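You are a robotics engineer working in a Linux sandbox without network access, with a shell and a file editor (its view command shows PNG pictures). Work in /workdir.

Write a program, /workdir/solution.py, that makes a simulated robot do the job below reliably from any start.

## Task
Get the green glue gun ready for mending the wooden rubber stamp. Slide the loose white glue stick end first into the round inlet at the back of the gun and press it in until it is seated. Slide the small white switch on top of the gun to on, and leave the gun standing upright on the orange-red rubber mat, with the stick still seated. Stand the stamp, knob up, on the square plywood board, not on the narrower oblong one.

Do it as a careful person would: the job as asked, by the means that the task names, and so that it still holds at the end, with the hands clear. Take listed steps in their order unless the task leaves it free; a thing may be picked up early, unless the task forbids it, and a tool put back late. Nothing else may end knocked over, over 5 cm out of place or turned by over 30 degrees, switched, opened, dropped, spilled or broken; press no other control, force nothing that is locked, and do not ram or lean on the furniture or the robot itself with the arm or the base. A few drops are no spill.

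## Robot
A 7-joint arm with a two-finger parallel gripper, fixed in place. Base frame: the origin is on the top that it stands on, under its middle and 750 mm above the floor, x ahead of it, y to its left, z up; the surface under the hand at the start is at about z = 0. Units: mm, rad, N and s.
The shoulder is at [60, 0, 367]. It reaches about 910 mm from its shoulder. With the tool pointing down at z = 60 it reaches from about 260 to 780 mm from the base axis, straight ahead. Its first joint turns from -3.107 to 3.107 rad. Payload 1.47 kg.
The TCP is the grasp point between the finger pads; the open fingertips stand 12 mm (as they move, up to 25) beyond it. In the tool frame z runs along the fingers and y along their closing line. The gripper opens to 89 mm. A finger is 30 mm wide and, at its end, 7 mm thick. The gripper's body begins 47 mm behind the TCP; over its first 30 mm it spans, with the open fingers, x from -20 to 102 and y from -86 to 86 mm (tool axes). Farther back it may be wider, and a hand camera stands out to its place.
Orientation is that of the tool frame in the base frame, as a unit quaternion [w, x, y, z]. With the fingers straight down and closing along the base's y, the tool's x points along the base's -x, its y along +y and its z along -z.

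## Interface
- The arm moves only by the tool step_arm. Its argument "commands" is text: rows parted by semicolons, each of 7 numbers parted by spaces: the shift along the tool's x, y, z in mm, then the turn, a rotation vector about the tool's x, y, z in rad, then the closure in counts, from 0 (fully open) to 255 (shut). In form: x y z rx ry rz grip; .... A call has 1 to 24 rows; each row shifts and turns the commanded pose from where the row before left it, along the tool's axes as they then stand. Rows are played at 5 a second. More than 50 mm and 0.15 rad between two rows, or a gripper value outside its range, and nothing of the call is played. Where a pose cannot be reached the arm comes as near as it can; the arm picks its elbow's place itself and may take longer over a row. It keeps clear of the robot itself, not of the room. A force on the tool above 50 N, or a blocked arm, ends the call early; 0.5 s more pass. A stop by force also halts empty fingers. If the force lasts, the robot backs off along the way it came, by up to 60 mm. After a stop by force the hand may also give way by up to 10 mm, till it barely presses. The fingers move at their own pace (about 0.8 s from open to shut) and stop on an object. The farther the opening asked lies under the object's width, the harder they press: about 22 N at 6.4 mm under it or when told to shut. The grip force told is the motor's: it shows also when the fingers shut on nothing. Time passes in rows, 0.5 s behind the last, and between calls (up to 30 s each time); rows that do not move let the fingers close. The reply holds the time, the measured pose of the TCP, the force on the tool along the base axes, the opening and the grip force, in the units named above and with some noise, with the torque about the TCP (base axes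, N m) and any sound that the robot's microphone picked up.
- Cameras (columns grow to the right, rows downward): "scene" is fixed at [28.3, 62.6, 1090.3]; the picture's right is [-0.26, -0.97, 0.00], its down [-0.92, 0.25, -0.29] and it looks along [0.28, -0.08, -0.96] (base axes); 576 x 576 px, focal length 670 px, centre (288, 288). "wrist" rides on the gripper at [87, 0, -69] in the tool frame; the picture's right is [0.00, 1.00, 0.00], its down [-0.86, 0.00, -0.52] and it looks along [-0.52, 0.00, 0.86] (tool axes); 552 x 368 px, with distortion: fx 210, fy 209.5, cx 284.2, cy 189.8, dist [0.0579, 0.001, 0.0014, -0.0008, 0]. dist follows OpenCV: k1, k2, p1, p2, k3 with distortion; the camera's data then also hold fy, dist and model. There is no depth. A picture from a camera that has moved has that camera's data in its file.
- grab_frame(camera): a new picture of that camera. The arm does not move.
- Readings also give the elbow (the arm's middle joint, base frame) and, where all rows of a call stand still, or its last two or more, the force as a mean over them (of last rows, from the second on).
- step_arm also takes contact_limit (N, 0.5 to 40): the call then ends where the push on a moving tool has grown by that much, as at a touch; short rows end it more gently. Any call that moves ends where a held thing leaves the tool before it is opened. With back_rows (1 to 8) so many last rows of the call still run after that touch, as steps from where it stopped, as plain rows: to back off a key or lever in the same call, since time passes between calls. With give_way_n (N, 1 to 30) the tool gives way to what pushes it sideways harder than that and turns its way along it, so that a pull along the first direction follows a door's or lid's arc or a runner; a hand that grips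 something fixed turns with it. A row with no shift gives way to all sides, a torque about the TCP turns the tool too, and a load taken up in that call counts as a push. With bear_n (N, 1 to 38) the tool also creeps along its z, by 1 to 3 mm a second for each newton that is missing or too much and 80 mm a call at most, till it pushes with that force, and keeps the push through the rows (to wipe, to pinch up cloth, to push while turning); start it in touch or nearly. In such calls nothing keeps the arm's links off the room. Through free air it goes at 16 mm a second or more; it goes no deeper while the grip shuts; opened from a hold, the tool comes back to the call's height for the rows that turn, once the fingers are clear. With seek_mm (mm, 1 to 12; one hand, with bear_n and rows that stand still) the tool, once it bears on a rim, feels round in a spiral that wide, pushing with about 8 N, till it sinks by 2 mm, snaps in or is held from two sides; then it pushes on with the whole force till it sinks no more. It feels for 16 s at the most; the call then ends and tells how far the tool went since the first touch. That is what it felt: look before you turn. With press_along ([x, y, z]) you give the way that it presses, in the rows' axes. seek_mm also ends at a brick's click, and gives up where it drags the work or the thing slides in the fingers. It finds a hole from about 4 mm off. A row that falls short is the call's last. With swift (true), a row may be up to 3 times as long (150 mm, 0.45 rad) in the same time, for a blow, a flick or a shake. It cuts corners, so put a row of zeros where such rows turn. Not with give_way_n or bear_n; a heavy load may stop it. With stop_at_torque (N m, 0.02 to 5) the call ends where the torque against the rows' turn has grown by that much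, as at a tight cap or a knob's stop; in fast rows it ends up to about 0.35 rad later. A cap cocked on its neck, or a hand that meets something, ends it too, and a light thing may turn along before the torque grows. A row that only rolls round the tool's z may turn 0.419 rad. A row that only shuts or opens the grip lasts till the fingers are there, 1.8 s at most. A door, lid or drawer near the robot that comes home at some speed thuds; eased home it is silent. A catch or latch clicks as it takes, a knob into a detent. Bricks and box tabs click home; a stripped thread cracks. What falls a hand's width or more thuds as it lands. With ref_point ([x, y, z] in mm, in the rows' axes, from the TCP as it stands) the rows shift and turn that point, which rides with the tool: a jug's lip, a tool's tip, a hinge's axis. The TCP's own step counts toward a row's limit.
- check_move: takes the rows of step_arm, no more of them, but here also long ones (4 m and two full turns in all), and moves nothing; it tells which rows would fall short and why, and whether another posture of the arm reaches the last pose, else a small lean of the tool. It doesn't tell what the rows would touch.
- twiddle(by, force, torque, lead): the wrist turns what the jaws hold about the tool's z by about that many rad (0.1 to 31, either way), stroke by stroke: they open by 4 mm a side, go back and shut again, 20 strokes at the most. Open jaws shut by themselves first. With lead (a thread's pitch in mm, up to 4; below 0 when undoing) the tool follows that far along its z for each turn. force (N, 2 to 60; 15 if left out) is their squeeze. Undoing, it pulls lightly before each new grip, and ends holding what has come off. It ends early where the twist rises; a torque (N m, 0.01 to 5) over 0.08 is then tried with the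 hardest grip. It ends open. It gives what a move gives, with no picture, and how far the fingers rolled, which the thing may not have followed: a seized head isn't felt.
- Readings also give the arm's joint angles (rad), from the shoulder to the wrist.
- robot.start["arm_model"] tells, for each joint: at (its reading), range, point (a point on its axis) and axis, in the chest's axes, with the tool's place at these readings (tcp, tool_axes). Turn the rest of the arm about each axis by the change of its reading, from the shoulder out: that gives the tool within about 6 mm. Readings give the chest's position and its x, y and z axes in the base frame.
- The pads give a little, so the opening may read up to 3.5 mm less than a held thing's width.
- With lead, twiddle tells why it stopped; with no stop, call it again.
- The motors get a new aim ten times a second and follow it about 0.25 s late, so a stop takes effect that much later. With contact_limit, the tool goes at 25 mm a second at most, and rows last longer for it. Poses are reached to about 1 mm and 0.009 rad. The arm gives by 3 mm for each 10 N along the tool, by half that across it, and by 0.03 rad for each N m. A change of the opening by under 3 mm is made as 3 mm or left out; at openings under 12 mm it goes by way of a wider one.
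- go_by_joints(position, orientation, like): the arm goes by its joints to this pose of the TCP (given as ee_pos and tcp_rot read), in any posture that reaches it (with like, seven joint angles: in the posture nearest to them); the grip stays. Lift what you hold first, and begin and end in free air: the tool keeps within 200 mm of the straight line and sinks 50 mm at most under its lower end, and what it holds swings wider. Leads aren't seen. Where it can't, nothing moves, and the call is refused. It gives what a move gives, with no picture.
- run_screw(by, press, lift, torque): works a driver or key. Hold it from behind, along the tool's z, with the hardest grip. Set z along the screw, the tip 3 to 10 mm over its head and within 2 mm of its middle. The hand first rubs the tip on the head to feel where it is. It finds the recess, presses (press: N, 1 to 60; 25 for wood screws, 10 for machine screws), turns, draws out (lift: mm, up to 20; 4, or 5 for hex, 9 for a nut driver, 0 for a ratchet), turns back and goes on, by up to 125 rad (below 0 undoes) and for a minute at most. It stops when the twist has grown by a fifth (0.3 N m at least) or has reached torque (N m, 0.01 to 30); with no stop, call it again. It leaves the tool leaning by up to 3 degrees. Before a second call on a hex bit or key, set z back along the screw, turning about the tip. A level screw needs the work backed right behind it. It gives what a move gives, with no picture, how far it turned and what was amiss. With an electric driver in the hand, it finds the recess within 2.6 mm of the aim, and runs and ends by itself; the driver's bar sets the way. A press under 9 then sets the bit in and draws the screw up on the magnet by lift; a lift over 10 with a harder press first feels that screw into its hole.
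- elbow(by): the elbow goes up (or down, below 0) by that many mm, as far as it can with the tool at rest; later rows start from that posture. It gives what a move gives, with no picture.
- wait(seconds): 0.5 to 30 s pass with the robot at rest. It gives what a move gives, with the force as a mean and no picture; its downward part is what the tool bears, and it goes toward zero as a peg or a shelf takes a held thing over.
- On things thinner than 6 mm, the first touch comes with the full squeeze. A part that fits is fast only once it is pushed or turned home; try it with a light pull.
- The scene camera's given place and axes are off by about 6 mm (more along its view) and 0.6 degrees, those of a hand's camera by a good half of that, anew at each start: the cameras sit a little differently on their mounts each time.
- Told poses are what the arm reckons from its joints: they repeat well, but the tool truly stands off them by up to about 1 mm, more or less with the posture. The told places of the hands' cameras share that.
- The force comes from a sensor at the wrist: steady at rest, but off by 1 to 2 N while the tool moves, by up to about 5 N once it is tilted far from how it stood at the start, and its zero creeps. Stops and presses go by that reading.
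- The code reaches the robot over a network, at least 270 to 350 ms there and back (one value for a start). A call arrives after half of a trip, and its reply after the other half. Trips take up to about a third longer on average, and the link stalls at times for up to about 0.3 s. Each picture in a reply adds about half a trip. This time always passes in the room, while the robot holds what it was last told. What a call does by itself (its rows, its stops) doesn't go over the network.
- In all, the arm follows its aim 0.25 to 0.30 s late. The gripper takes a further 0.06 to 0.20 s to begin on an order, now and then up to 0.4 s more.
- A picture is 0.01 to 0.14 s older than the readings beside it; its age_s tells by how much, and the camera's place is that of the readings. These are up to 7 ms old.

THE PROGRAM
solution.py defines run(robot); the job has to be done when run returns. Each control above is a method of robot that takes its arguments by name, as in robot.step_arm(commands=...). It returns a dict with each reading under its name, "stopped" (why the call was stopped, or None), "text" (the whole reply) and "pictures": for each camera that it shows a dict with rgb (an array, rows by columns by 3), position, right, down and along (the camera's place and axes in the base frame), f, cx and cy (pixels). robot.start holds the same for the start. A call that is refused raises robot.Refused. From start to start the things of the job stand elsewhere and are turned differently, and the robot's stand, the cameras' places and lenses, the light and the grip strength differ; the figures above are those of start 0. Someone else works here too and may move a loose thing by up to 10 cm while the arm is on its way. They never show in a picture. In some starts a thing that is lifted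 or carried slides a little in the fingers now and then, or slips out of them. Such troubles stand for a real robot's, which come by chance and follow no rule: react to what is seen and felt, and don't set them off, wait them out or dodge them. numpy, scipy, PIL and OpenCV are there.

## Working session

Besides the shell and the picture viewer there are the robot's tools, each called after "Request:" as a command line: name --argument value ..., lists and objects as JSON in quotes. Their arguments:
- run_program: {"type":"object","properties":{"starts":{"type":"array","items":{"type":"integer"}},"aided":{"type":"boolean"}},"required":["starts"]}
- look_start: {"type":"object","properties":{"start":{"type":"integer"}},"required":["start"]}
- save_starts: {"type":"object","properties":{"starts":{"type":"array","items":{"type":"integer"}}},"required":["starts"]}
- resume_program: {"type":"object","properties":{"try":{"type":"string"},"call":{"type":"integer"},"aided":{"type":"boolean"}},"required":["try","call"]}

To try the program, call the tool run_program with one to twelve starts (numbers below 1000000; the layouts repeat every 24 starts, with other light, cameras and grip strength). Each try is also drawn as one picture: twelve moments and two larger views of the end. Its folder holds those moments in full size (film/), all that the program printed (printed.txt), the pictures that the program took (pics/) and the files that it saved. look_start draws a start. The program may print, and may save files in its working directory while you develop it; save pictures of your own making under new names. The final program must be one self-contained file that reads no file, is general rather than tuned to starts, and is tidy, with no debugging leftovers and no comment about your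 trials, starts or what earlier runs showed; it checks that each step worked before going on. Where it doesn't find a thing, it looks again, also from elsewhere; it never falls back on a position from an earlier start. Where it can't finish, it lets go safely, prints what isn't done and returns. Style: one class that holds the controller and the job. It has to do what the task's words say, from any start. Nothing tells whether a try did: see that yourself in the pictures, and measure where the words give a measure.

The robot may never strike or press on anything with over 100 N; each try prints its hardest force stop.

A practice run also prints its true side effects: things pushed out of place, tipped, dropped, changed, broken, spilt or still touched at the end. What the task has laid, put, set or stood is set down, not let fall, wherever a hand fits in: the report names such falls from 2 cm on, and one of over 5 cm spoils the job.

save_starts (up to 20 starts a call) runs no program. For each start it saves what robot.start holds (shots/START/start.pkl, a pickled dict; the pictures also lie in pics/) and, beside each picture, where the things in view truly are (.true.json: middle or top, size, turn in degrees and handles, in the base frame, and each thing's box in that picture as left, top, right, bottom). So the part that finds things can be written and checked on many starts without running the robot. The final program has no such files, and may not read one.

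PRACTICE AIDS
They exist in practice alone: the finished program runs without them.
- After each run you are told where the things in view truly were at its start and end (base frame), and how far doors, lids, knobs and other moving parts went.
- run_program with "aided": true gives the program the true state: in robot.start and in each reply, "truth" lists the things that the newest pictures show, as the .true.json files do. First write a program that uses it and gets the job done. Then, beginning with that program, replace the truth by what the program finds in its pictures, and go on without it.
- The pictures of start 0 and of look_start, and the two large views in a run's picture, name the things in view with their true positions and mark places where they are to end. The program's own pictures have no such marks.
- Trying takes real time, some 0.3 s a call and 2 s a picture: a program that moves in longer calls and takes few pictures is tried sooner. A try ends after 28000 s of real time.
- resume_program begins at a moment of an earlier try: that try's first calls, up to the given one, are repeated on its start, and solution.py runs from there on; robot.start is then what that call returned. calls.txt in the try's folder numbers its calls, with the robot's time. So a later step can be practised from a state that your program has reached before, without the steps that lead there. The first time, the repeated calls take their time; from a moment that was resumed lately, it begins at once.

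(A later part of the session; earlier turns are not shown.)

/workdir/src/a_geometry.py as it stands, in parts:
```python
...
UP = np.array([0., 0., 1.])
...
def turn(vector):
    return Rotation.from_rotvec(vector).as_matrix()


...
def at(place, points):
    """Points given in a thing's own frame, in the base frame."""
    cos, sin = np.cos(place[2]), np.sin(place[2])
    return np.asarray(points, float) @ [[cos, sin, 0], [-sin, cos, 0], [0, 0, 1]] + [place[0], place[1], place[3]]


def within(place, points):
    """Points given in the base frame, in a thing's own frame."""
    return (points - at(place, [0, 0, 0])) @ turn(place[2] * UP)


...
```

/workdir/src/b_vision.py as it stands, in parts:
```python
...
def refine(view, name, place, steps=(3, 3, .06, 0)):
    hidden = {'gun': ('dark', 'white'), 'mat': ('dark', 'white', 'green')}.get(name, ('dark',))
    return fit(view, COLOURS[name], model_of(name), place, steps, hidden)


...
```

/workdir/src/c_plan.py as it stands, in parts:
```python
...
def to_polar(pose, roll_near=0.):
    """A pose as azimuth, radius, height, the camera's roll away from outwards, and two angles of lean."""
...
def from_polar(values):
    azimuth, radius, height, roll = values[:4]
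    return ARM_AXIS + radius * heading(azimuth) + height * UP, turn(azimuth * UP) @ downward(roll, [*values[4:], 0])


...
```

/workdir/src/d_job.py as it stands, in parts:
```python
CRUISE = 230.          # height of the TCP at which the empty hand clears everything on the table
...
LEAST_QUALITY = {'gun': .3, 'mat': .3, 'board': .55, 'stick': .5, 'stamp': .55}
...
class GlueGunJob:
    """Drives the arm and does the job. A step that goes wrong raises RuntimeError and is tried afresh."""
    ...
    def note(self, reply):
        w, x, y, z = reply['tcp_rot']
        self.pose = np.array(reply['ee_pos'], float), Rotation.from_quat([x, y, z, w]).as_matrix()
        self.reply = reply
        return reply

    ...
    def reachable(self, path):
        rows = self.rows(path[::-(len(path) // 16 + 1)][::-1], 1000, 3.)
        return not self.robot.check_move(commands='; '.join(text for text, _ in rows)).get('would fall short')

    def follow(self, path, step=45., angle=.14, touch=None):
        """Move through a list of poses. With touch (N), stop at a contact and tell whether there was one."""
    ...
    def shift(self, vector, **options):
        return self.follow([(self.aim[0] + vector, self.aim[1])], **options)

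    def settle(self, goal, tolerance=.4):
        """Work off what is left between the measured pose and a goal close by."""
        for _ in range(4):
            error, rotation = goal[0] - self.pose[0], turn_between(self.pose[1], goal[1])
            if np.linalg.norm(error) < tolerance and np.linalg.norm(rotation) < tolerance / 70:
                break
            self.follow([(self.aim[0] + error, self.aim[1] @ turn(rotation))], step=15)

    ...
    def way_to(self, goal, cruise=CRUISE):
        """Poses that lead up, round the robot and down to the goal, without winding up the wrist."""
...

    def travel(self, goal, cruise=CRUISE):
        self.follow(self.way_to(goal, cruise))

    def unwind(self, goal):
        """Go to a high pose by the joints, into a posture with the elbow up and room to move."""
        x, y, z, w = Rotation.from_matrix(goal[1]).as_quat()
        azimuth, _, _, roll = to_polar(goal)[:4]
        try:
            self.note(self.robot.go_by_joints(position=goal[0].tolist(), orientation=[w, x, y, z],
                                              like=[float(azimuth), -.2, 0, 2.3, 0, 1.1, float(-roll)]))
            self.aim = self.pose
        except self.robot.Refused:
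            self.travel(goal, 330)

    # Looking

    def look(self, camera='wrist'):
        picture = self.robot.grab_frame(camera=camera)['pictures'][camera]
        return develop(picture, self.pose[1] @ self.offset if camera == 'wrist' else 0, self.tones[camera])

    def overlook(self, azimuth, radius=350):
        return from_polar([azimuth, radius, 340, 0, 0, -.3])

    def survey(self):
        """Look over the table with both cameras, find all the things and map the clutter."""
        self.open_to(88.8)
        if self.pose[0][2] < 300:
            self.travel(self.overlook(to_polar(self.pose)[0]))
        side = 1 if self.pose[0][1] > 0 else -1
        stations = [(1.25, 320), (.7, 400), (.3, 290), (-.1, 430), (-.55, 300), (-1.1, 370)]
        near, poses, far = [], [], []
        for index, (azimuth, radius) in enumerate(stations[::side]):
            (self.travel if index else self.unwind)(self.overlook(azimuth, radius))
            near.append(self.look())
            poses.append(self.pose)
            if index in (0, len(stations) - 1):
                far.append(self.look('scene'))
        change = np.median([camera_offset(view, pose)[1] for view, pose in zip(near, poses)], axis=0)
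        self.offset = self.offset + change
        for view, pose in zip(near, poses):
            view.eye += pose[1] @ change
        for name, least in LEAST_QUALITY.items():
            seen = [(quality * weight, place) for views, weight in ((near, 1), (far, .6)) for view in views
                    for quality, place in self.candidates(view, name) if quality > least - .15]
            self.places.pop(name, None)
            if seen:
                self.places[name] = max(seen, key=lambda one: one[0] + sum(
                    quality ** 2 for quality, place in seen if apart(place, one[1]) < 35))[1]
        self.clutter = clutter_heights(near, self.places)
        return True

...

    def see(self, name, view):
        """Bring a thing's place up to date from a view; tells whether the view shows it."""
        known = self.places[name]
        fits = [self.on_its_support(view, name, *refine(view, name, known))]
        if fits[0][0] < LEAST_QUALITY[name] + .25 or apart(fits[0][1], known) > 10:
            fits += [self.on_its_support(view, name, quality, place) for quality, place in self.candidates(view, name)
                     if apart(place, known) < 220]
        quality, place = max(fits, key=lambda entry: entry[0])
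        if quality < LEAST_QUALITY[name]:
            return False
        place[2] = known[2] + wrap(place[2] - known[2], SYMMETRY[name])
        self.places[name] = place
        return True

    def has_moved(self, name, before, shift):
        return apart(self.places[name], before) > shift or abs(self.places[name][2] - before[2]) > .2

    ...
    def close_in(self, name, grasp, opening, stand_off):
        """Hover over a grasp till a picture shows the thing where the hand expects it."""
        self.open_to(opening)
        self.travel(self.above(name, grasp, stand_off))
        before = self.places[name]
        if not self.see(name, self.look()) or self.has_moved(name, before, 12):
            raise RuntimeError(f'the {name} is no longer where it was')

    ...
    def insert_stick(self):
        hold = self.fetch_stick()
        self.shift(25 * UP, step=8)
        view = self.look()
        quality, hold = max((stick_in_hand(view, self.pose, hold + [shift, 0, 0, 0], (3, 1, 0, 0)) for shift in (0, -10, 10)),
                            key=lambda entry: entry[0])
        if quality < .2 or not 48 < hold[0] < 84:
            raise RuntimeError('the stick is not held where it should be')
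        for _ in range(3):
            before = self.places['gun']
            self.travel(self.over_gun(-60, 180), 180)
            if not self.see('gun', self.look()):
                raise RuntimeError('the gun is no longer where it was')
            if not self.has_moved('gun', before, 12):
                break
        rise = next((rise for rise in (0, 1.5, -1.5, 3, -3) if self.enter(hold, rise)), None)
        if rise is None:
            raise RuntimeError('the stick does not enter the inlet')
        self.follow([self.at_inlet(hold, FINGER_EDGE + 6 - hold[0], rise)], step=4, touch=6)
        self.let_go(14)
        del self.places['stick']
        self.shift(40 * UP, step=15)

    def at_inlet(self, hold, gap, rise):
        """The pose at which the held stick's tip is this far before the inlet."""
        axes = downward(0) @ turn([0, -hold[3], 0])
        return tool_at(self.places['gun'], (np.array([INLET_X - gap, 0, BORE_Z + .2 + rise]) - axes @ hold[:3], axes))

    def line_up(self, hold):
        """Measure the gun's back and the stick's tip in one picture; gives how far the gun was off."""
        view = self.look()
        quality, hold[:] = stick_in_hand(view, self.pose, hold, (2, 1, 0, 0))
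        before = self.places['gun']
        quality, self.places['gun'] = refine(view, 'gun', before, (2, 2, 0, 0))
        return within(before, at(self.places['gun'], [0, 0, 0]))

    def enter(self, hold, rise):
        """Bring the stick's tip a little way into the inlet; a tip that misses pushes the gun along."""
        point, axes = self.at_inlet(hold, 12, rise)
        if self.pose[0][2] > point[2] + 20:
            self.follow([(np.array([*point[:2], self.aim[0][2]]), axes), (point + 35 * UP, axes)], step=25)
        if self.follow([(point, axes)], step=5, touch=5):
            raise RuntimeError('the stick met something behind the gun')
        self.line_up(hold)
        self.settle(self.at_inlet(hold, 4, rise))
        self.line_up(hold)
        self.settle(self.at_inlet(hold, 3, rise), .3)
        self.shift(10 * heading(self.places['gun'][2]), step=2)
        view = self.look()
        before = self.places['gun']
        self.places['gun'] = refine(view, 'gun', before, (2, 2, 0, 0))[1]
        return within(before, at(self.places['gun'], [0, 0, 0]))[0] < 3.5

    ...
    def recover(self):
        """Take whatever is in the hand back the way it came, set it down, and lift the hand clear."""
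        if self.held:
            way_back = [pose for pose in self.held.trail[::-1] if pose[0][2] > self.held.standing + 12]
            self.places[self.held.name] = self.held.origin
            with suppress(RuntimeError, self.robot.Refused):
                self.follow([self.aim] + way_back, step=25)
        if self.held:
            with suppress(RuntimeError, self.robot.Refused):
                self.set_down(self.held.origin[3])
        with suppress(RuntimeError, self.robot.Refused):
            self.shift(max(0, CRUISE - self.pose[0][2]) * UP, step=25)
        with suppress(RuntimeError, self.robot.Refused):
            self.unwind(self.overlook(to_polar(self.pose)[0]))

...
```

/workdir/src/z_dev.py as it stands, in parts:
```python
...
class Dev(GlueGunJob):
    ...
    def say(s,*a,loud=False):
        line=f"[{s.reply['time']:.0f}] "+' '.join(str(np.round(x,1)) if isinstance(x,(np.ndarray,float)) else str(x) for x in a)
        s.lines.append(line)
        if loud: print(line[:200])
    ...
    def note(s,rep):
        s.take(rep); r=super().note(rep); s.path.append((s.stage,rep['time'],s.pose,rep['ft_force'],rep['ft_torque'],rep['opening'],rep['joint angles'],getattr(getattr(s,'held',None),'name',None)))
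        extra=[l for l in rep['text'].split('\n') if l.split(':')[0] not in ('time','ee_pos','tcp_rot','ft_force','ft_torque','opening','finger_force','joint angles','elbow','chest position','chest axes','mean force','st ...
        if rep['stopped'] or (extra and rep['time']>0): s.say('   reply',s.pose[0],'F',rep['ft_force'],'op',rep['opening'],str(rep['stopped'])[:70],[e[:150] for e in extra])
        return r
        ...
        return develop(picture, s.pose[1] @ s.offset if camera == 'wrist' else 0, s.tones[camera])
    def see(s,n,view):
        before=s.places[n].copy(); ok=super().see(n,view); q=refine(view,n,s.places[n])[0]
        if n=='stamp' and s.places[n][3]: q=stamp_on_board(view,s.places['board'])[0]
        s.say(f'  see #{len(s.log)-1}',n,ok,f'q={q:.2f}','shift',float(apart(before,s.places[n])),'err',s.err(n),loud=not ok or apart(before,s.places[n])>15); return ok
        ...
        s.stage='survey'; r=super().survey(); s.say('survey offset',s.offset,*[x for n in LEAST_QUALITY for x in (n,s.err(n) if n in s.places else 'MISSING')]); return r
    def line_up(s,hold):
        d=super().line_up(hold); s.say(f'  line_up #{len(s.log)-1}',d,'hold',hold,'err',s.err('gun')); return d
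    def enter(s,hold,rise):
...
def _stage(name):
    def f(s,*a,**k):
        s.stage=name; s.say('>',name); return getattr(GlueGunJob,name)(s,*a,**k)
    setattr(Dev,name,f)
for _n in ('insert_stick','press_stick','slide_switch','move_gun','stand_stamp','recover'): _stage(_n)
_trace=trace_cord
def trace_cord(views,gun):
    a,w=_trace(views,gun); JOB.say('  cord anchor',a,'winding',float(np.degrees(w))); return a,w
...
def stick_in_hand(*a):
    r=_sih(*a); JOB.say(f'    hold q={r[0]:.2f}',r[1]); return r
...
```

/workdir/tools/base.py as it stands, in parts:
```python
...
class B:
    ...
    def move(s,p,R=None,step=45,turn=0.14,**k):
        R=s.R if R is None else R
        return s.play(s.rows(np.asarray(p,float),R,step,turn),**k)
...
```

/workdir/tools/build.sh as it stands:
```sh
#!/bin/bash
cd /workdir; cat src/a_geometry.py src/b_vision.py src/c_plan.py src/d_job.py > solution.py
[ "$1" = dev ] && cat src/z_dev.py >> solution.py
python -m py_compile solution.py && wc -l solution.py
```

Request:
run_program --starts '[3]' --aided true

```text
start 3: the program ran to its end; ended at 122 s after 86 calls; force stops 0; side effects: none; picture: runs/023_start3/film.png
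truly, at the start (base frame, mm): hot melt stick middle [280.0, -220.0, 5.0], turned 180.0 degrees; glue gun inlet top [150.0, -378.0, 95.0], turned 63.0 degrees; glue gun switch middle [118.0, -360.0, 117.0], slid to 0.0 (shut 0.0, open 9.0); rubber stamp middle [502.0, -142.0, 38.0], turned -26.0 degrees; plywood coaster blank middle [420.0, -252.0, 3.0], turned 52.0 degrees; glue gun middle [166.0, -387.0, 56.0], turned -29.0 degrees; iron rest top [-4.0, -220.0, 6.0], turned 98.0 degrees; glue drip tile middle [362.0, -400.0, 3.0], turned 4.0 degrees
truly, at the end (base frame, mm): hot melt stick middle [280.0, -220.0, 5.0], turned 180.0 degrees; glue gun inlet top [150.0, -378.0, 95.0], turned 63.0 degrees; glue gun switch middle [118.0, -360.0, 117.0], slid to 0.0 (shut 0.0, open 9.0); rubber stamp middle [502.0, -142.0, 38.0], turned -26.0 degrees; plywood coaster blank middle [420.0, -252.0, 3.0], turned 52.0 degrees; glue gun middle [166.0, -387.0, 56.0], turned -29.0 degrees; iron rest top [-4.0, -220.0, 6.0], turned 98.0 degrees; grey mug middle [206.0, 287.0, 51.0], turned 26.0 degrees; patchwork ball middle [405.0, 474.0, 129.0], turned 0.0 degrees; ribbon reel middle [130.0, 160.0, 8.0], turned -40.0 degrees; blank gift card middle [520.0, 0.0, 0.0], its own corners [[462.0, -46.0, 0.0], [588.0, -28.0, 0.0], [577.0, 47.0, 0.0], [451.0, 29.0, 0.0]], 100% lying open; wooden ball stand middle [405.0, 474.0, 51.0], turned 54.0 degrees; scrap bowl middle [650.0, 100.0, 26.0], turned 0.0 degrees; glue dish middle [495.0, 455.0, 17.0], turned 0.0 degrees
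truly, parts that move: glue gun switch slides from 0 (shut) to 9 (open) mm: 0 at the start, 0 to 0 on the way, 0 at the end; glue pump slides from 0 (shut) to 13 (open) mm: -0 at the start, -0 to -0 on the way, -0 at the end; dryer switch slides from 0 (shut) to 9 (open) mm: 0 at the start, 0 to 0 on the way, 0 at the end
(0, 0, 0) 0 [-0.2 -0.1  0.4] [-0.1 -0.1  0.4] [-0.2 -0.1  0.4] [-0.1 -0.1  0.4]
(0, 0, -20) 0 [ 0.1 -0.8  0.8] [-0.1 -0.8  0.6] [-0.2 -0.8  0.6] [-0.2 -0.8  0.6]
(8, 0, 0) 0 [0.2 0.3 0.2] [-0.1  0.   0.1] [-0.1  0.   0.1] [-0.1  0.1  0.1]
(0, 1, 0) 0 [-0.1 -0.9  0.1] [-0.1 -1.   0.1] [-0.1 -1.   0.1] [-0.1 -0.9  0.1]
(0, -1, 0) 0 [-0.1  0.   0.1] [-0.1  0.1  0.1] [-0.1  0.   0.1] [-0.1  0.   0.1]
(0, 0, 1) 0 [-0.2 -0.1  0.2] [-0.2 -0.1  0.2] [-0.2 -0.1  0.2] [-0.3 -0.1  0.2]
(0, 8, 0) 3 [-0.5 -0.7  0.2] [-0.5 -0.7  0.2] [-0.5 -0.7  0.2] [-0.5 -0.7  0.2]
(1, 0, 0) 3 [-0.3 -0.3  0.1] [-0.4 -0.3  0.1] [-0.4 -0.3  0.1] [-0.4 -0.3  0.1]
(0, 0, -1) 3 [-0.4 -0.3  0.2] [-0.4 -0.3  0.2] [-0.4 -0.3  0.2] [-0.4 -0.3  0.1]
(0, 0.5, 0) 3 [-0.4 -0.8  0.1] [-0.4 -0.8  0.1] [-0.4 -0.8  0.1] [-0.4 -0.8  0.1]
(0, 0, 0) 0 [ 0.6 -0.1 -0.5] [ 0.6  0.  -0.5] [ 0.6  0.  -0.5] [ 0.6  0.  -0.5]
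(0, 0, -20) 0 [ 0.9 -0.1  0.5] [ 0.9 -0.1  0.4] [ 0.9 -0.1  0.4] [ 0.9 -0.1  0.4]
(8, 0, 0) 0 [ 0.9 -0.4  0. ] [ 0.6 -0.4 -0.1] [ 0.6 -0.4 -0.1] [ 0.6 -0.4 -0.1]
(0, 1, 0) 0 [ 0.7  0.2 -0.2] [ 0.8  0.2 -0.2] [ 0.8  0.2 -0.2] [ 0.8  0.1 -0.2]
(0, -1, 0) 0 [ 0.5 -0.3 -0.3] [ 0.4 -0.2 -0.3] [ 0.4 -0.2 -0.3] [ 0.4 -0.2 -0.3]
(0, 0, 1) 0 [ 0.3 -0.2 -0.3] [ 0.3 -0.2 -0.3] [ 0.3 -0.2 -0.3] [ 0.3 -0.2 -0.3]
(0, 8, 0) 3 [ 0.9 -0.5 -0.4] [ 1.  -0.5 -0.4] [ 0.9 -0.5 -0.4] [ 1.  -0.5 -0.4]
(1, 0, 0) 3 [ 0.7  0.3 -0.7] [ 0.6  0.3 -0.7] [ 0.6  0.2 -0.7] [ 0.6  0.2 -0.7]
(0, 0, -1) 3 [ 0.7  0.  -0.5] [ 0.7  0.  -0.5] [ 0.7  0.  -0.5] [ 0.7  0.  -0.5]
(0, 0.5, 0) 3 [ 0.7 -0.5 -0.5] [ 0.7 -0.5 -0.5] [ 0.7 -0.5 -0.5] [ 0.7 -0.5 -0.5]
```

```bash
cd /workdir && python - <<'E'
s=open('src/d_job.py').read()
def rep(a,b,new):
    global s
    i=s.index(a); j=s.index(b,i)
    s=s[:i]+new+s[j:]
s=s.replace("self.follow([(self.aim[0] + error, self.aim[1] @ turn(rotation))], step=15)","self.follow([(self.aim[0] + error, self.aim[1] @ turn(rotation))] * 2, step=15)")
rep("    def travel(","    # Looking",'''    def travel(self, goal, cruise=CRUISE):
        if not self.reachable(self.way_to(goal, cruise)):
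            azimuth, radius, _, roll = to_polar(goal)[:4]
            self.unwind(from_polar([azimuth, np.clip(radius, 320, 480), 330, np.clip(roll, -2.7, 2.7), 0, 0]))
        self.follow(self.way_to(goal, cruise))

    def unwind(self, goal):
        """Rise, and go to a high pose by the joints, into a posture with the elbow up and room to move."""
        self.shift(max(0, 290 - self.pose[0][2]) * UP, step=30)
        x, y, z, w = Rotation.from_matrix(goal[1]).as_quat()
        azimuth, _, _, roll = to_polar(goal)[:4]
        try:
            self.note(self.robot.go_by_joints(position=goal[0].tolist(), orientation=[w, x, y, z],
                                              like=[float(azimuth), -.2, 0, 2.3, 0, 1.1, float(-roll)]))
            self.aim = self.pose
        except self.robot.Refused:
            self.follow(self.way_to(goal, 330))

''')
s=s.replace("""        if self.pose[0][2] < 300:
            self.travel(self.overlook(to_polar(self.pose)[0]))
""","")
s=s.replace("""        with suppress(RuntimeError, self.robot.Refused):
            self.shift(max(0, CRUISE - self.pose[0][2]) * UP, step=25)
""","")
s=s.replace("def see(self, name, view):","def see(self, name, view, slack=0.):").replace("if quality < LEAST_QUALITY[name]:\n            return False","if quality < LEAST_QUALITY[name] - slack:\n            return False")
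s=s.replace("if not self.see(name, self.look()) or self.has_moved(name, before, 12):","if not self.see(name, self.look(), slack=.25) or self.has_moved(name, before, 12):")
rep("        quality, hold = max((stick_in_hand","            raise RuntimeError('the stick is not held","""        fits = [stick_in_hand(view, self.pose, hold + [shift, 0, 0, 0], (3, 1, 0, 0)) for shift in (0, -12, 12)]
        hold = max(fits, key=lambda entry: entry[0])[1]
        if not 50 < hold[0] < 82:
""")
rep("    def line_up","    def enter",'''    def line_up(self, hold, steps):
        """Measure the gun's back and the stick's tip in one picture; gives how far the gun has shifted."""
        view, before = self.look(), self.places['gun']
        hold[:] = stick_in_hand(view, self.pose, hold, steps)[1]
        self.places['gun'] = refine(view, 'gun', before, (2, 2, 0, 0))[1]
        return within(before, at(self.places['gun'], [0, 0, 0]))

''')
s=s.replace("""        self.line_up(hold)
        self.settle(self.at_inlet(hold, 4, rise))
        self.line_up(hold)
        self.settle(self.at_inlet(hold, 3, rise), .3)
""","""        self.line_up(hold, (2, 1, 0, 0))
        self.settle(self.at_inlet(hold, 4, rise))
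        self.line_up(hold, (0, 1, 0, 0))
        self.settle(self.at_inlet(hold, 3, rise))
""")
open('src/d_job.py','w').write(s)
s=open('src/z_dev.py').read()
s=s.replace("def see(s,n,view):","def see(s,n,view,**k):").replace("super().see(n,view)","super().see(n,view,**k)").replace("def line_up(s,hold):","def line_up(s,hold,st):").replace("super().line_up(hold)","super().line_up(hold,st)")
s=s.replace("'move_gun','stand_stamp','recover'): _stage(_n)","'move_gun','stand_stamp','recover'): _stage(_n)\ndef _unw(s,g): s.say('  unwind',np.array(s.reply['joint angles'])); GlueGunJob.unwind(s,g)\nDev.unwind=_unw")
s=s.replace("rep['joint angles'],getattr","[*rep['joint angles'],*rep['elbow']],getattr")
open('src/z_dev.py','w').write(s)
E
tools/build.sh dev
```

```text
1137 solution.py
```

Request:
run_program --starts '[8,9,11,12,13,14,15,18]' --aided true

```text
start 8: the program ran to its end; ended at 275 s after 192 calls; force stops 0; side effects: none; picture: runs/024_start8/film.png
truly, at the start (base frame, mm): hot melt stick middle [177.0, -205.0, 5.0], turned -135.0 degrees; glue gun inlet top [237.0, -491.0, 95.0], turned 143.0 degrees; glue gun switch middle [259.0, -519.0, 117.0], slid to 0.0 (shut 0.0, open 9.0); rubber stamp middle [269.0, -231.0, 38.0], turned -133.0 degrees; plywood coaster blank middle [279.0, -36.0, 3.0], turned -90.0 degrees; glue gun middle [224.0, -477.0, 56.0], turned 129.0 degrees; iron rest top [-6.0, -362.0, 6.0], turned 176.0 degrees; dryer switch middle [506.0, -230.0, 58.0], slid to 0.0 (shut 0.0, open 9.0); glue drip tile middle [362.0, -274.0, 3.0], turned 49.0 degrees
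truly, at the end (base frame, mm): hot melt stick middle [-9.0, -431.0, 100.0], turned 179.0 degrees; glue gun inlet top [-6.0, -381.0, 101.0], turned -87.0 degrees; glue gun switch middle [-7.0, -408.0, 123.0], slid to 9.0 (shut 0.0, open 9.0); rubber stamp middle [277.0, -37.0, 43.0], turned -94.0 degrees; plywood coaster blank middle [279.0, -36.0, 3.0], turned -90.0 degrees; glue gun middle [-6.0, -362.0, 62.0], turned 89.0 degrees; silicone iron rest middle [-6.0, -362.0, 3.0], turned 176.0 degrees
truly, parts that move: glue gun switch slides from 0 (shut) to 9 (open) mm: 0 at the start, 0 to 9 on the way, 9 at the end; dryer switch slides from 0 (shut) to 9 (open) mm: 0 at the start, 0 to 0 on the way, 0 at the end; glue pump slides from 0 (shut) to 13 (open) mm: -0 at the start, -0 to -0 on the way, -0 at the end; glue gun trigger slides from 0 (shut) to 13 (open) mm: -0 at the start, -0 to -0 on the way, -0 at the end
The job is done.

start 9: the program ran to its end; ended at 279 s after 200 calls; force stops 0; side effects: none; picture: runs/024_start9/film.png
truly, at the start (base frame, mm): hot melt stick middle [270.0, -120.0, 5.0], turned -90.0 degrees; glue gun inlet top [409.0, -214.0, 95.0], turned -20.0 degrees; glue gun switch middle [444.0, -224.0, 117.0], slid to 0.0 (shut 0.0, open 9.0); rubber stamp middle [74.0, -223.0, 38.0], turned 151.0 degrees; plywood coaster blank middle [258.0, -8.0, 3.0], turned 12.0 degrees; glue gun middle [391.0, -209.0, 56.0], turned 163.0 degrees; iron rest top [332.0, -414.0, 6.0], turned 63.0 degrees; silicone iron rest middle [332.0, -414.0, 3.0], turned 63.0 degrees
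truly, at the end (base frame, mm): hot melt stick middle [398.0, -437.0, 100.0], turned 70.0 degrees; glue gun inlet top [351.0, -420.0, 101.0], turned 5.0 degrees; glue gun switch middle [377.0, -429.0, 123.0], slid to 9.0 (shut 0.0, open 9.0); rubber stamp middle [257.0, -8.0, 43.0], turned -123.0 degrees; plywood coaster blank middle [258.0, -8.0, 3.0], turned 12.0 degrees; glue gun middle [333.0, -415.0, 62.0], turned 161.0 degrees; iron rest top [332.0, -414.0, 6.0], turned 63.0 degrees; silicone iron rest middle [332.0, -414.0, 3.0], turned 63.0 degrees
truly, parts that move: glue gun switch slides from 0 (shut) to 9 (open) mm: 0 at the start, 0 to 9 on the way, 9 at the end; glue gun trigger slides from 0 (shut) to 13 (open) mm: -0 at the start, -0 to -0 on the way, -0 at the end; dryer switch slides from 0 (shut) to 9 (open) mm: 0 at the start, 0 to 0 on the way, 0 at the end; glue pump slides from 0 (shut) to 13 (open) mm: -0 at the start, -0 to -0 on the way, -0 at the end
The job is done.

start 11: the program ran to its end; ended at 266 s after 189 calls; force stops 0; side effects: none; picture: runs/024_start11/film.png
truly, at the start (base frame, mm): hot melt stick middle [220.0, 280.0, 5.0], turned -90.0 degrees; glue gun inlet top [472.0, 190.0, 95.0], turned -175.0 degrees; glue gun switch middle [499.0, 166.0, 117.0], slid to 0.0 (shut 0.0, open 9.0); rubber stamp middle [232.0, 386.0, 38.0], turned -101.0 degrees; plywood coaster blank middle [72.0, 338.0, 3.0], turned -147.0 degrees; glue gun middle [458.0, 202.0, 56.0], turned 138.0 degrees; iron rest top [456.0, -41.0, 6.0], turned 55.0 degrees; flat paste brush middle [224.0, 600.0, 87.0], turned 90.0 degrees; glue pump middle [306.0, 730.0, 166.0], slid to -0.0 (shut 0.0, open 13.0);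 brush pot middle [250.0, 600.0, 40.0], turned 90.0 degrees; plywood offcut middle [100.0, 615.0, 2.0], turned 176.0 degrees; blank gift card middle [-1.0, 520.0, 0.0], its own corners [[46.0, 462.0, 0.0], [28.0, 588.0, 0.0], [-47.0, 577.0, 0.0], [-29.0, 451.0, 0.0]], 100% lying open; dryer switch middle [470.0, 495.0, 58.0], slid to 0.0 (shut 0.0, open 9.0); glue pump bottle middle [320.0, 730.0, 67.0], turned -90.0 degrees
truly, at the end (base frame, mm): hot melt stick middle [514.0, -80.0, 100.0], turned 53.0 degrees; glue gun inlet top [473.0, -51.0, 101.0], turned -159.0 degrees; glue gun switch middle [495.0, -66.0, 123.0], slid to 8.8 (shut 0.0, open 9.0); rubber stamp middle [72.0, 340.0, 43.0], turned -79.0 degrees; plywood coaster blank middle [72.0, 338.0, 3.0], turned -147.0 degrees; glue gun middle [457.0, -40.0, 62.0], turned 145.0 degrees; silicone iron rest middle [456.0, -41.0, 3.0], turned 55.0 degrees
truly, parts that move: glue gun switch slides from 0 (shut) to 9 (open) mm: 0 at the start, 0 to 8.8 on the way, 8.8 at the end; glue pump slides from 0 (shut) to 13 (open) mm: -0 at the start, -0 to -0 on the way, -0 at the end; dryer switch slides from 0 (shut) to 9 (open) mm: 0 at the start, 0 to 0 on the way, 0 at the end; glue gun trigger slides from 0 (shut) to 13 (open) mm: -0 at the start, -0 to -0 on the way, -0 at the end
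[189]   see #35 mat False q=0.25 shift 0.0 err [-0.6 -1.5 -0.2]
The job is done.

start 12: the program ran to its end; ended at 388 s after 347 calls; force stops 0; side effects: none; picture: runs/024_start12/film.png
truly, at the start (base frame, mm): hot melt stick middle [270.0, -120.0, 5.0], turned -90.0 degrees; glue gun inlet top [436.0, -181.0, 95.0], turned 44.0 degrees; glue gun switch middle [463.0, -156.0, 117.0], slid to 0.0 (shut 0.0, open 9.0); rubber stamp middle [158.0, -224.0, 38.0], turned -131.0 degrees; plywood coaster blank middle [165.0, 330.0, 3.0], turned 106.0 degrees; glue gun middle [422.0, -194.0, 56.0], turned -138.0 degrees; iron rest top [390.0, -378.0, 6.0], turned -99.0 degrees
truly, at the end (base frame, mm): hot melt stick middle [460.0, -390.0, 100.0], turned 79.0 degrees; glue gun inlet top [411.0, -382.0, 101.0], turned -39.0 degrees; glue gun switch middle [437.0, -387.0, 123.0], slid to 9.0 (shut 0.0, open 9.0); rubber stamp middle [158.0, -224.0, 38.0], turned -131.0 degrees; plywood coaster blank middle [165.0, 330.0, 3.0], turned 106.0 degrees; glue gun middle [392.0, -379.0, 62.0], turned 170.0 degrees; silicone iron rest middle [390.0, -378.0, 3.0], turned -99.0 degrees; glue drip tile middle [450.0, -38.0, 3.0], turned 94.0 degrees
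truly, parts that move: glue gun switch slides from 0 (shut) to 9 (open) mm: 0 at the start, 0 to 9 on the way, 9 at the end; dryer switch slides from 0 (shut) to 9 (open) mm: 0 at the start, 0 to 0 on the way, 0 at the end; glue pump slides from 0 (shut) to 13 (open) mm: -0 at the start, -0 to -0 on the way, -0 at the end; glue gun trigger slides from 0 (shut) to 13 (open) mm: -0 at the start, -0 to -0 on the way, -0 at the end; ink pad lid turns from 0 (shut) to 180 (open) degrees: 180 at the start, 180 to 180 on the way, 180 at the end
Setback: the stamp is out of reach.
Setback: the stamp is out of reach.
Setback: the stamp is out of reach.
Setback: the stamp is out of reach.
Setback: the stamp is out of reach.
Setback: the stamp is out of reach.
Setback: the arm stopped short: out of reach.
Setback: the stamp is out of reach.
Setback: the stamp is out of reach.
Setback: the stamp is out of reach.
Not done: stand the stamp on the board.

start 13: the program ran to its end; ended at 321 s after 213 calls; force stops 0; side effects: none; picture: runs/024_start13/film.png
truly, at the start (base frame, mm): hot melt stick middle [247.0, 7.0, 5.0], turned -135.0 degrees; glue gun inlet top [379.0, -219.0, 95.0], turned 147.0 degrees; glue gun switch middle [415.0, -221.0, 117.0], slid to 0.0 (shut 0.0, open 9.0); rubber stamp middle [178.0, 98.0, 38.0], turned 143.0 degrees; plywood coaster blank middle [309.0, 57.0, 3.0], turned 28.0 degrees; glue gun middle [360.0, -219.0, 56.0], turned 178.0 degrees; iron rest top [99.0, -246.0, 6.0], turned -131.0 degrees; flat paste brush middle [477.0, 230.0, 87.0], turned 45.0 degrees; glue pump middle [627.0, 264.0, 166.0], slid to -0.0 (shut 0.0, open 13.0); brush pot middle [495.0, 212.0, 40.0], turned 45.0 degrees
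truly, at the end (base frame, mm): hot melt stick middle [151.0, -292.0, 100.0], turned -127.0 degrees; glue gun inlet top [112.0, -261.0, 101.0], turned -54.0 degrees; glue gun switch middle [133.0, -278.0, 123.0], slid to 9.0 (shut 0.0, open 9.0); rubber stamp middle [307.0, 55.0, 43.0], turned 116.0 degrees; plywood coaster blank middle [309.0, 57.0, 3.0], turned 28.0 degrees; glue gun middle [97.0, -249.0, 62.0], turned 141.0 degrees; iron rest top [99.0, -246.0, 6.0], turned -131.0 degrees; silicone iron rest middle [99.0, -246.0, 3.0], turned -131.0 degrees
truly, parts that move: glue gun switch slides from 0 (shut) to 9 (open) mm: 0 at the start, 0 to 9 on the way, 9 at the end; glue pump slides from 0 (shut) to 13 (open) mm: -0 at the start, -0 to -0 on the way, -0 at the end; dryer switch slides from 0 (shut) to 9 (open) mm: 0 at the start, 0 to 0 on the way, 0 at the end; glue gun trigger slides from 0 (shut) to 13 (open) mm: -0 at the start, -0 to -0 on the way, -0 at the end
Setback: the fingers met something on their way down to the stick.
[238]   see #39 mat False q=0.29 shift 0.0 err [-0.2 -2.4  1.1]
The job is done.

start 14: the program ran to its end; ended at 455 s after 333 calls; force stops 0; side effects: none; picture: runs/024_start14/film.png
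truly, at the start (base frame, mm): hot melt stick middle [170.0, 280.0, 5.0], turned -90.0 degrees; glue gun inlet top [370.0, 199.0, 95.0], turned -75.0 degrees; glue gun switch middle [381.0, 164.0, 117.0], slid to 0.0 (shut 0.0, open 9.0); rubber stamp middle [194.0, 336.0, 38.0], turned -16.0 degrees; plywood coaster blank middle [174.0, 420.0, 3.0], turned 175.0 degrees; glue gun middle [364.0, 217.0, 56.0], turned 107.0 degrees; iron rest top [373.0, 1.0, 6.0], turned -112.0 degrees; dryer switch middle [420.0, 495.0, 58.0], slid to 0.0 (shut 0.0, open 9.0); craft dryer middle [420.0, 520.0, 27.0], turned 90.0 degrees; glue drip tile middle [350.0, 362.0, 3.0], turned 94.0 degrees
truly, at the end (base frame, mm): hot melt stick middle [438.0, -24.0, 100.0], turned 67.0 degrees; glue gun inlet top [390.0, -4.0, 101.0], turned -8.0 degrees; glue gun switch middle [417.0, -15.0, 123.0], slid to 6.4 (shut 0.0, open 9.0); rubber stamp middle [175.0, 420.0, 43.0], turned -10.0 degrees; plywood coaster blank middle [174.0, 420.0, 3.0], turned 175.0 degrees; glue gun middle [372.0, 2.0, 62.0], turned 158.0 degrees; silicone iron rest middle [373.0, 1.0, 3.0], turned -112.0 degrees
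truly, parts that move: glue gun switch slides from 0 (shut) to 9 (open) mm: 0 at the start, 0 to 6.4 on the way, 6.4 at the end; dryer switch slides from 0 (shut) to 9 (open) mm: 0 at the start, 0 to 0 on the way, 0 at the end; glue gun trigger slides from 0 (shut) to 13 (open) mm: -0 at the start, -0 to -0 on the way, -0 at the end
[77]   enter 0 False F [0.0, -0.7, 0.1]
[88]   enter 1.5 False F [-0.2, -0.2, 0.0]
[103]   enter -1.5 False F [0.2, -0.5, 0.0]
[118]   enter 3 False F [0.1, -1.0, 0.2]
[129]   enter -3 False F [0.5, -0.9, 0.2]
Setback: the stick does not enter the inlet.
[183]   see #30 stick False q=0.46 shift 0.0 err [1.1 0.7 0. ]
Setback: the gun has slid in the fingers.
The job is done.

start 15: the program ran to its end; ended at 295 s after 204 calls; force stops 0; side effects: none; picture: runs/024_start15/film.png
truly, at the start (base frame, mm): hot melt stick middle [270.0, -120.0, 5.0], turned -90.0 degrees; glue gun inlet top [326.0, -229.0, 95.0], turned -18.0 degrees; glue gun switch middle [359.0, -245.0, 117.0], slid to 0.0 (shut 0.0, open 9.0); rubber stamp middle [59.0, -180.0, 38.0], turned -83.0 degrees; plywood coaster blank middle [309.0, 71.0, 3.0], turned -97.0 degrees; glue gun middle [309.0, -221.0, 56.0], turned 154.0 degrees; iron rest top [333.0, -414.0, 6.0], turned -77.0 degrees; glue pump middle [356.0, 330.0, 166.0], slid to -0.0 (shut 0.0, open 13.0); dryer switch middle [520.0, 95.0, 58.0], slid to 0.0 (shut 0.0, open 9.0); flat paste brush middle [274.0, 200.0, 87.0], turned 90.0 degrees
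truly, at the end (base frame, mm): hot melt stick middle [400.0, -402.0, 100.0], turned -77.0 degrees; glue gun inlet top [351.0, -413.0, 101.0], turned 18.0 degrees; glue gun switch middle [377.0, -406.0, 123.0], slid to 9.0 (shut 0.0, open 9.0); rubber stamp middle [311.0, 72.0, 43.0], turned 24.0 degrees; plywood coaster blank middle [309.0, 71.0, 3.0], turned -97.0 degrees; glue gun middle [332.0, -417.0, 62.0], turned -167.0 degrees; iron rest top [333.0, -414.0, 6.0], turned -77.0 degrees; silicone iron rest middle [333.0, -414.0, 3.0], turned -77.0 degrees
truly, parts that move: glue gun switch slides from 0 (shut) to 9 (open) mm: 0 at the start, 0 to 9 on the way, 9 at the end; glue pump slides from 0 (shut) to 13 (open) mm: -0 at the start, -0 to -0 on the way, -0 at the end; dryer switch slides from 0 (shut) to 9 (open) mm: 0 at the start, 0 to 0 on the way, 0 at the end; glue gun trigger slides from 0 (shut) to 13 (open) mm: -0 at the start, -0 to -0 on the way, -0 at the end
The job is done.

start 18: the program ran to its end; ended at 257 s after 194 calls; force stops 0; side effects: none; picture: runs/024_start18/film.png
truly, at the start (base frame, mm): hot melt stick middle [318.0, 78.0, 5.0], turned -135.0 degrees; glue gun inlet top [324.0, -126.0, 95.0], turned 122.0 degrees; glue gun switch middle [304.0, -96.0, 117.0], slid to 0.0 (shut 0.0, open 9.0); rubber stamp middle [163.0, 437.0, 38.0], turned -9.0 degrees; plywood coaster blank middle [190.0, 277.0, 3.0], turned 21.0 degrees; glue gun middle [335.0, -141.0, 56.0], turned -56.0 degrees; iron rest top [204.0, -237.0, 6.0], turned 41.0 degrees; flat paste brush middle [547.0, 301.0, 87.0], turned 45.0 degrees
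truly, at the end (base frame, mm): hot melt stick middle [248.0, -289.0, 100.0], turned 40.0 degrees; glue gun inlet top [215.0, -252.0, 101.0], turned -90.0 degrees; glue gun switch middle [233.0, -272.0, 123.0], slid to 9.0 (shut 0.0, open 9.0); rubber stamp middle [190.0, 276.0, 43.0], turned -21.0 degrees; plywood coaster blank middle [190.0, 277.0, 3.0], turned 21.0 degrees; glue gun middle [202.0, -238.0, 62.0], turned 131.0 degrees; silicone iron rest middle [204.0, -237.0, 3.0], turned 41.0 degrees
truly, parts that move: glue gun switch slides from 0 (shut) to 9 (open) mm: 0 at the start, 0 to 9 on the way, 9 at the end; dryer switch slides from 0 (shut) to 9 (open) mm: 0 at the start, 0 to 0 on the way, 0 at the end; glue gun trigger slides from 0 (shut) to 13 (open) mm: -0 at the start, -0 to -0 on the way, -0 at the end
[176]   see #42 mat False q=0.28 shift 0.0 err [0.3 0.4 0.4]
[222]   see #47 board False q=0.50 shift 0.0 err [-0.5  1.6  0.4]
The job is done.
```

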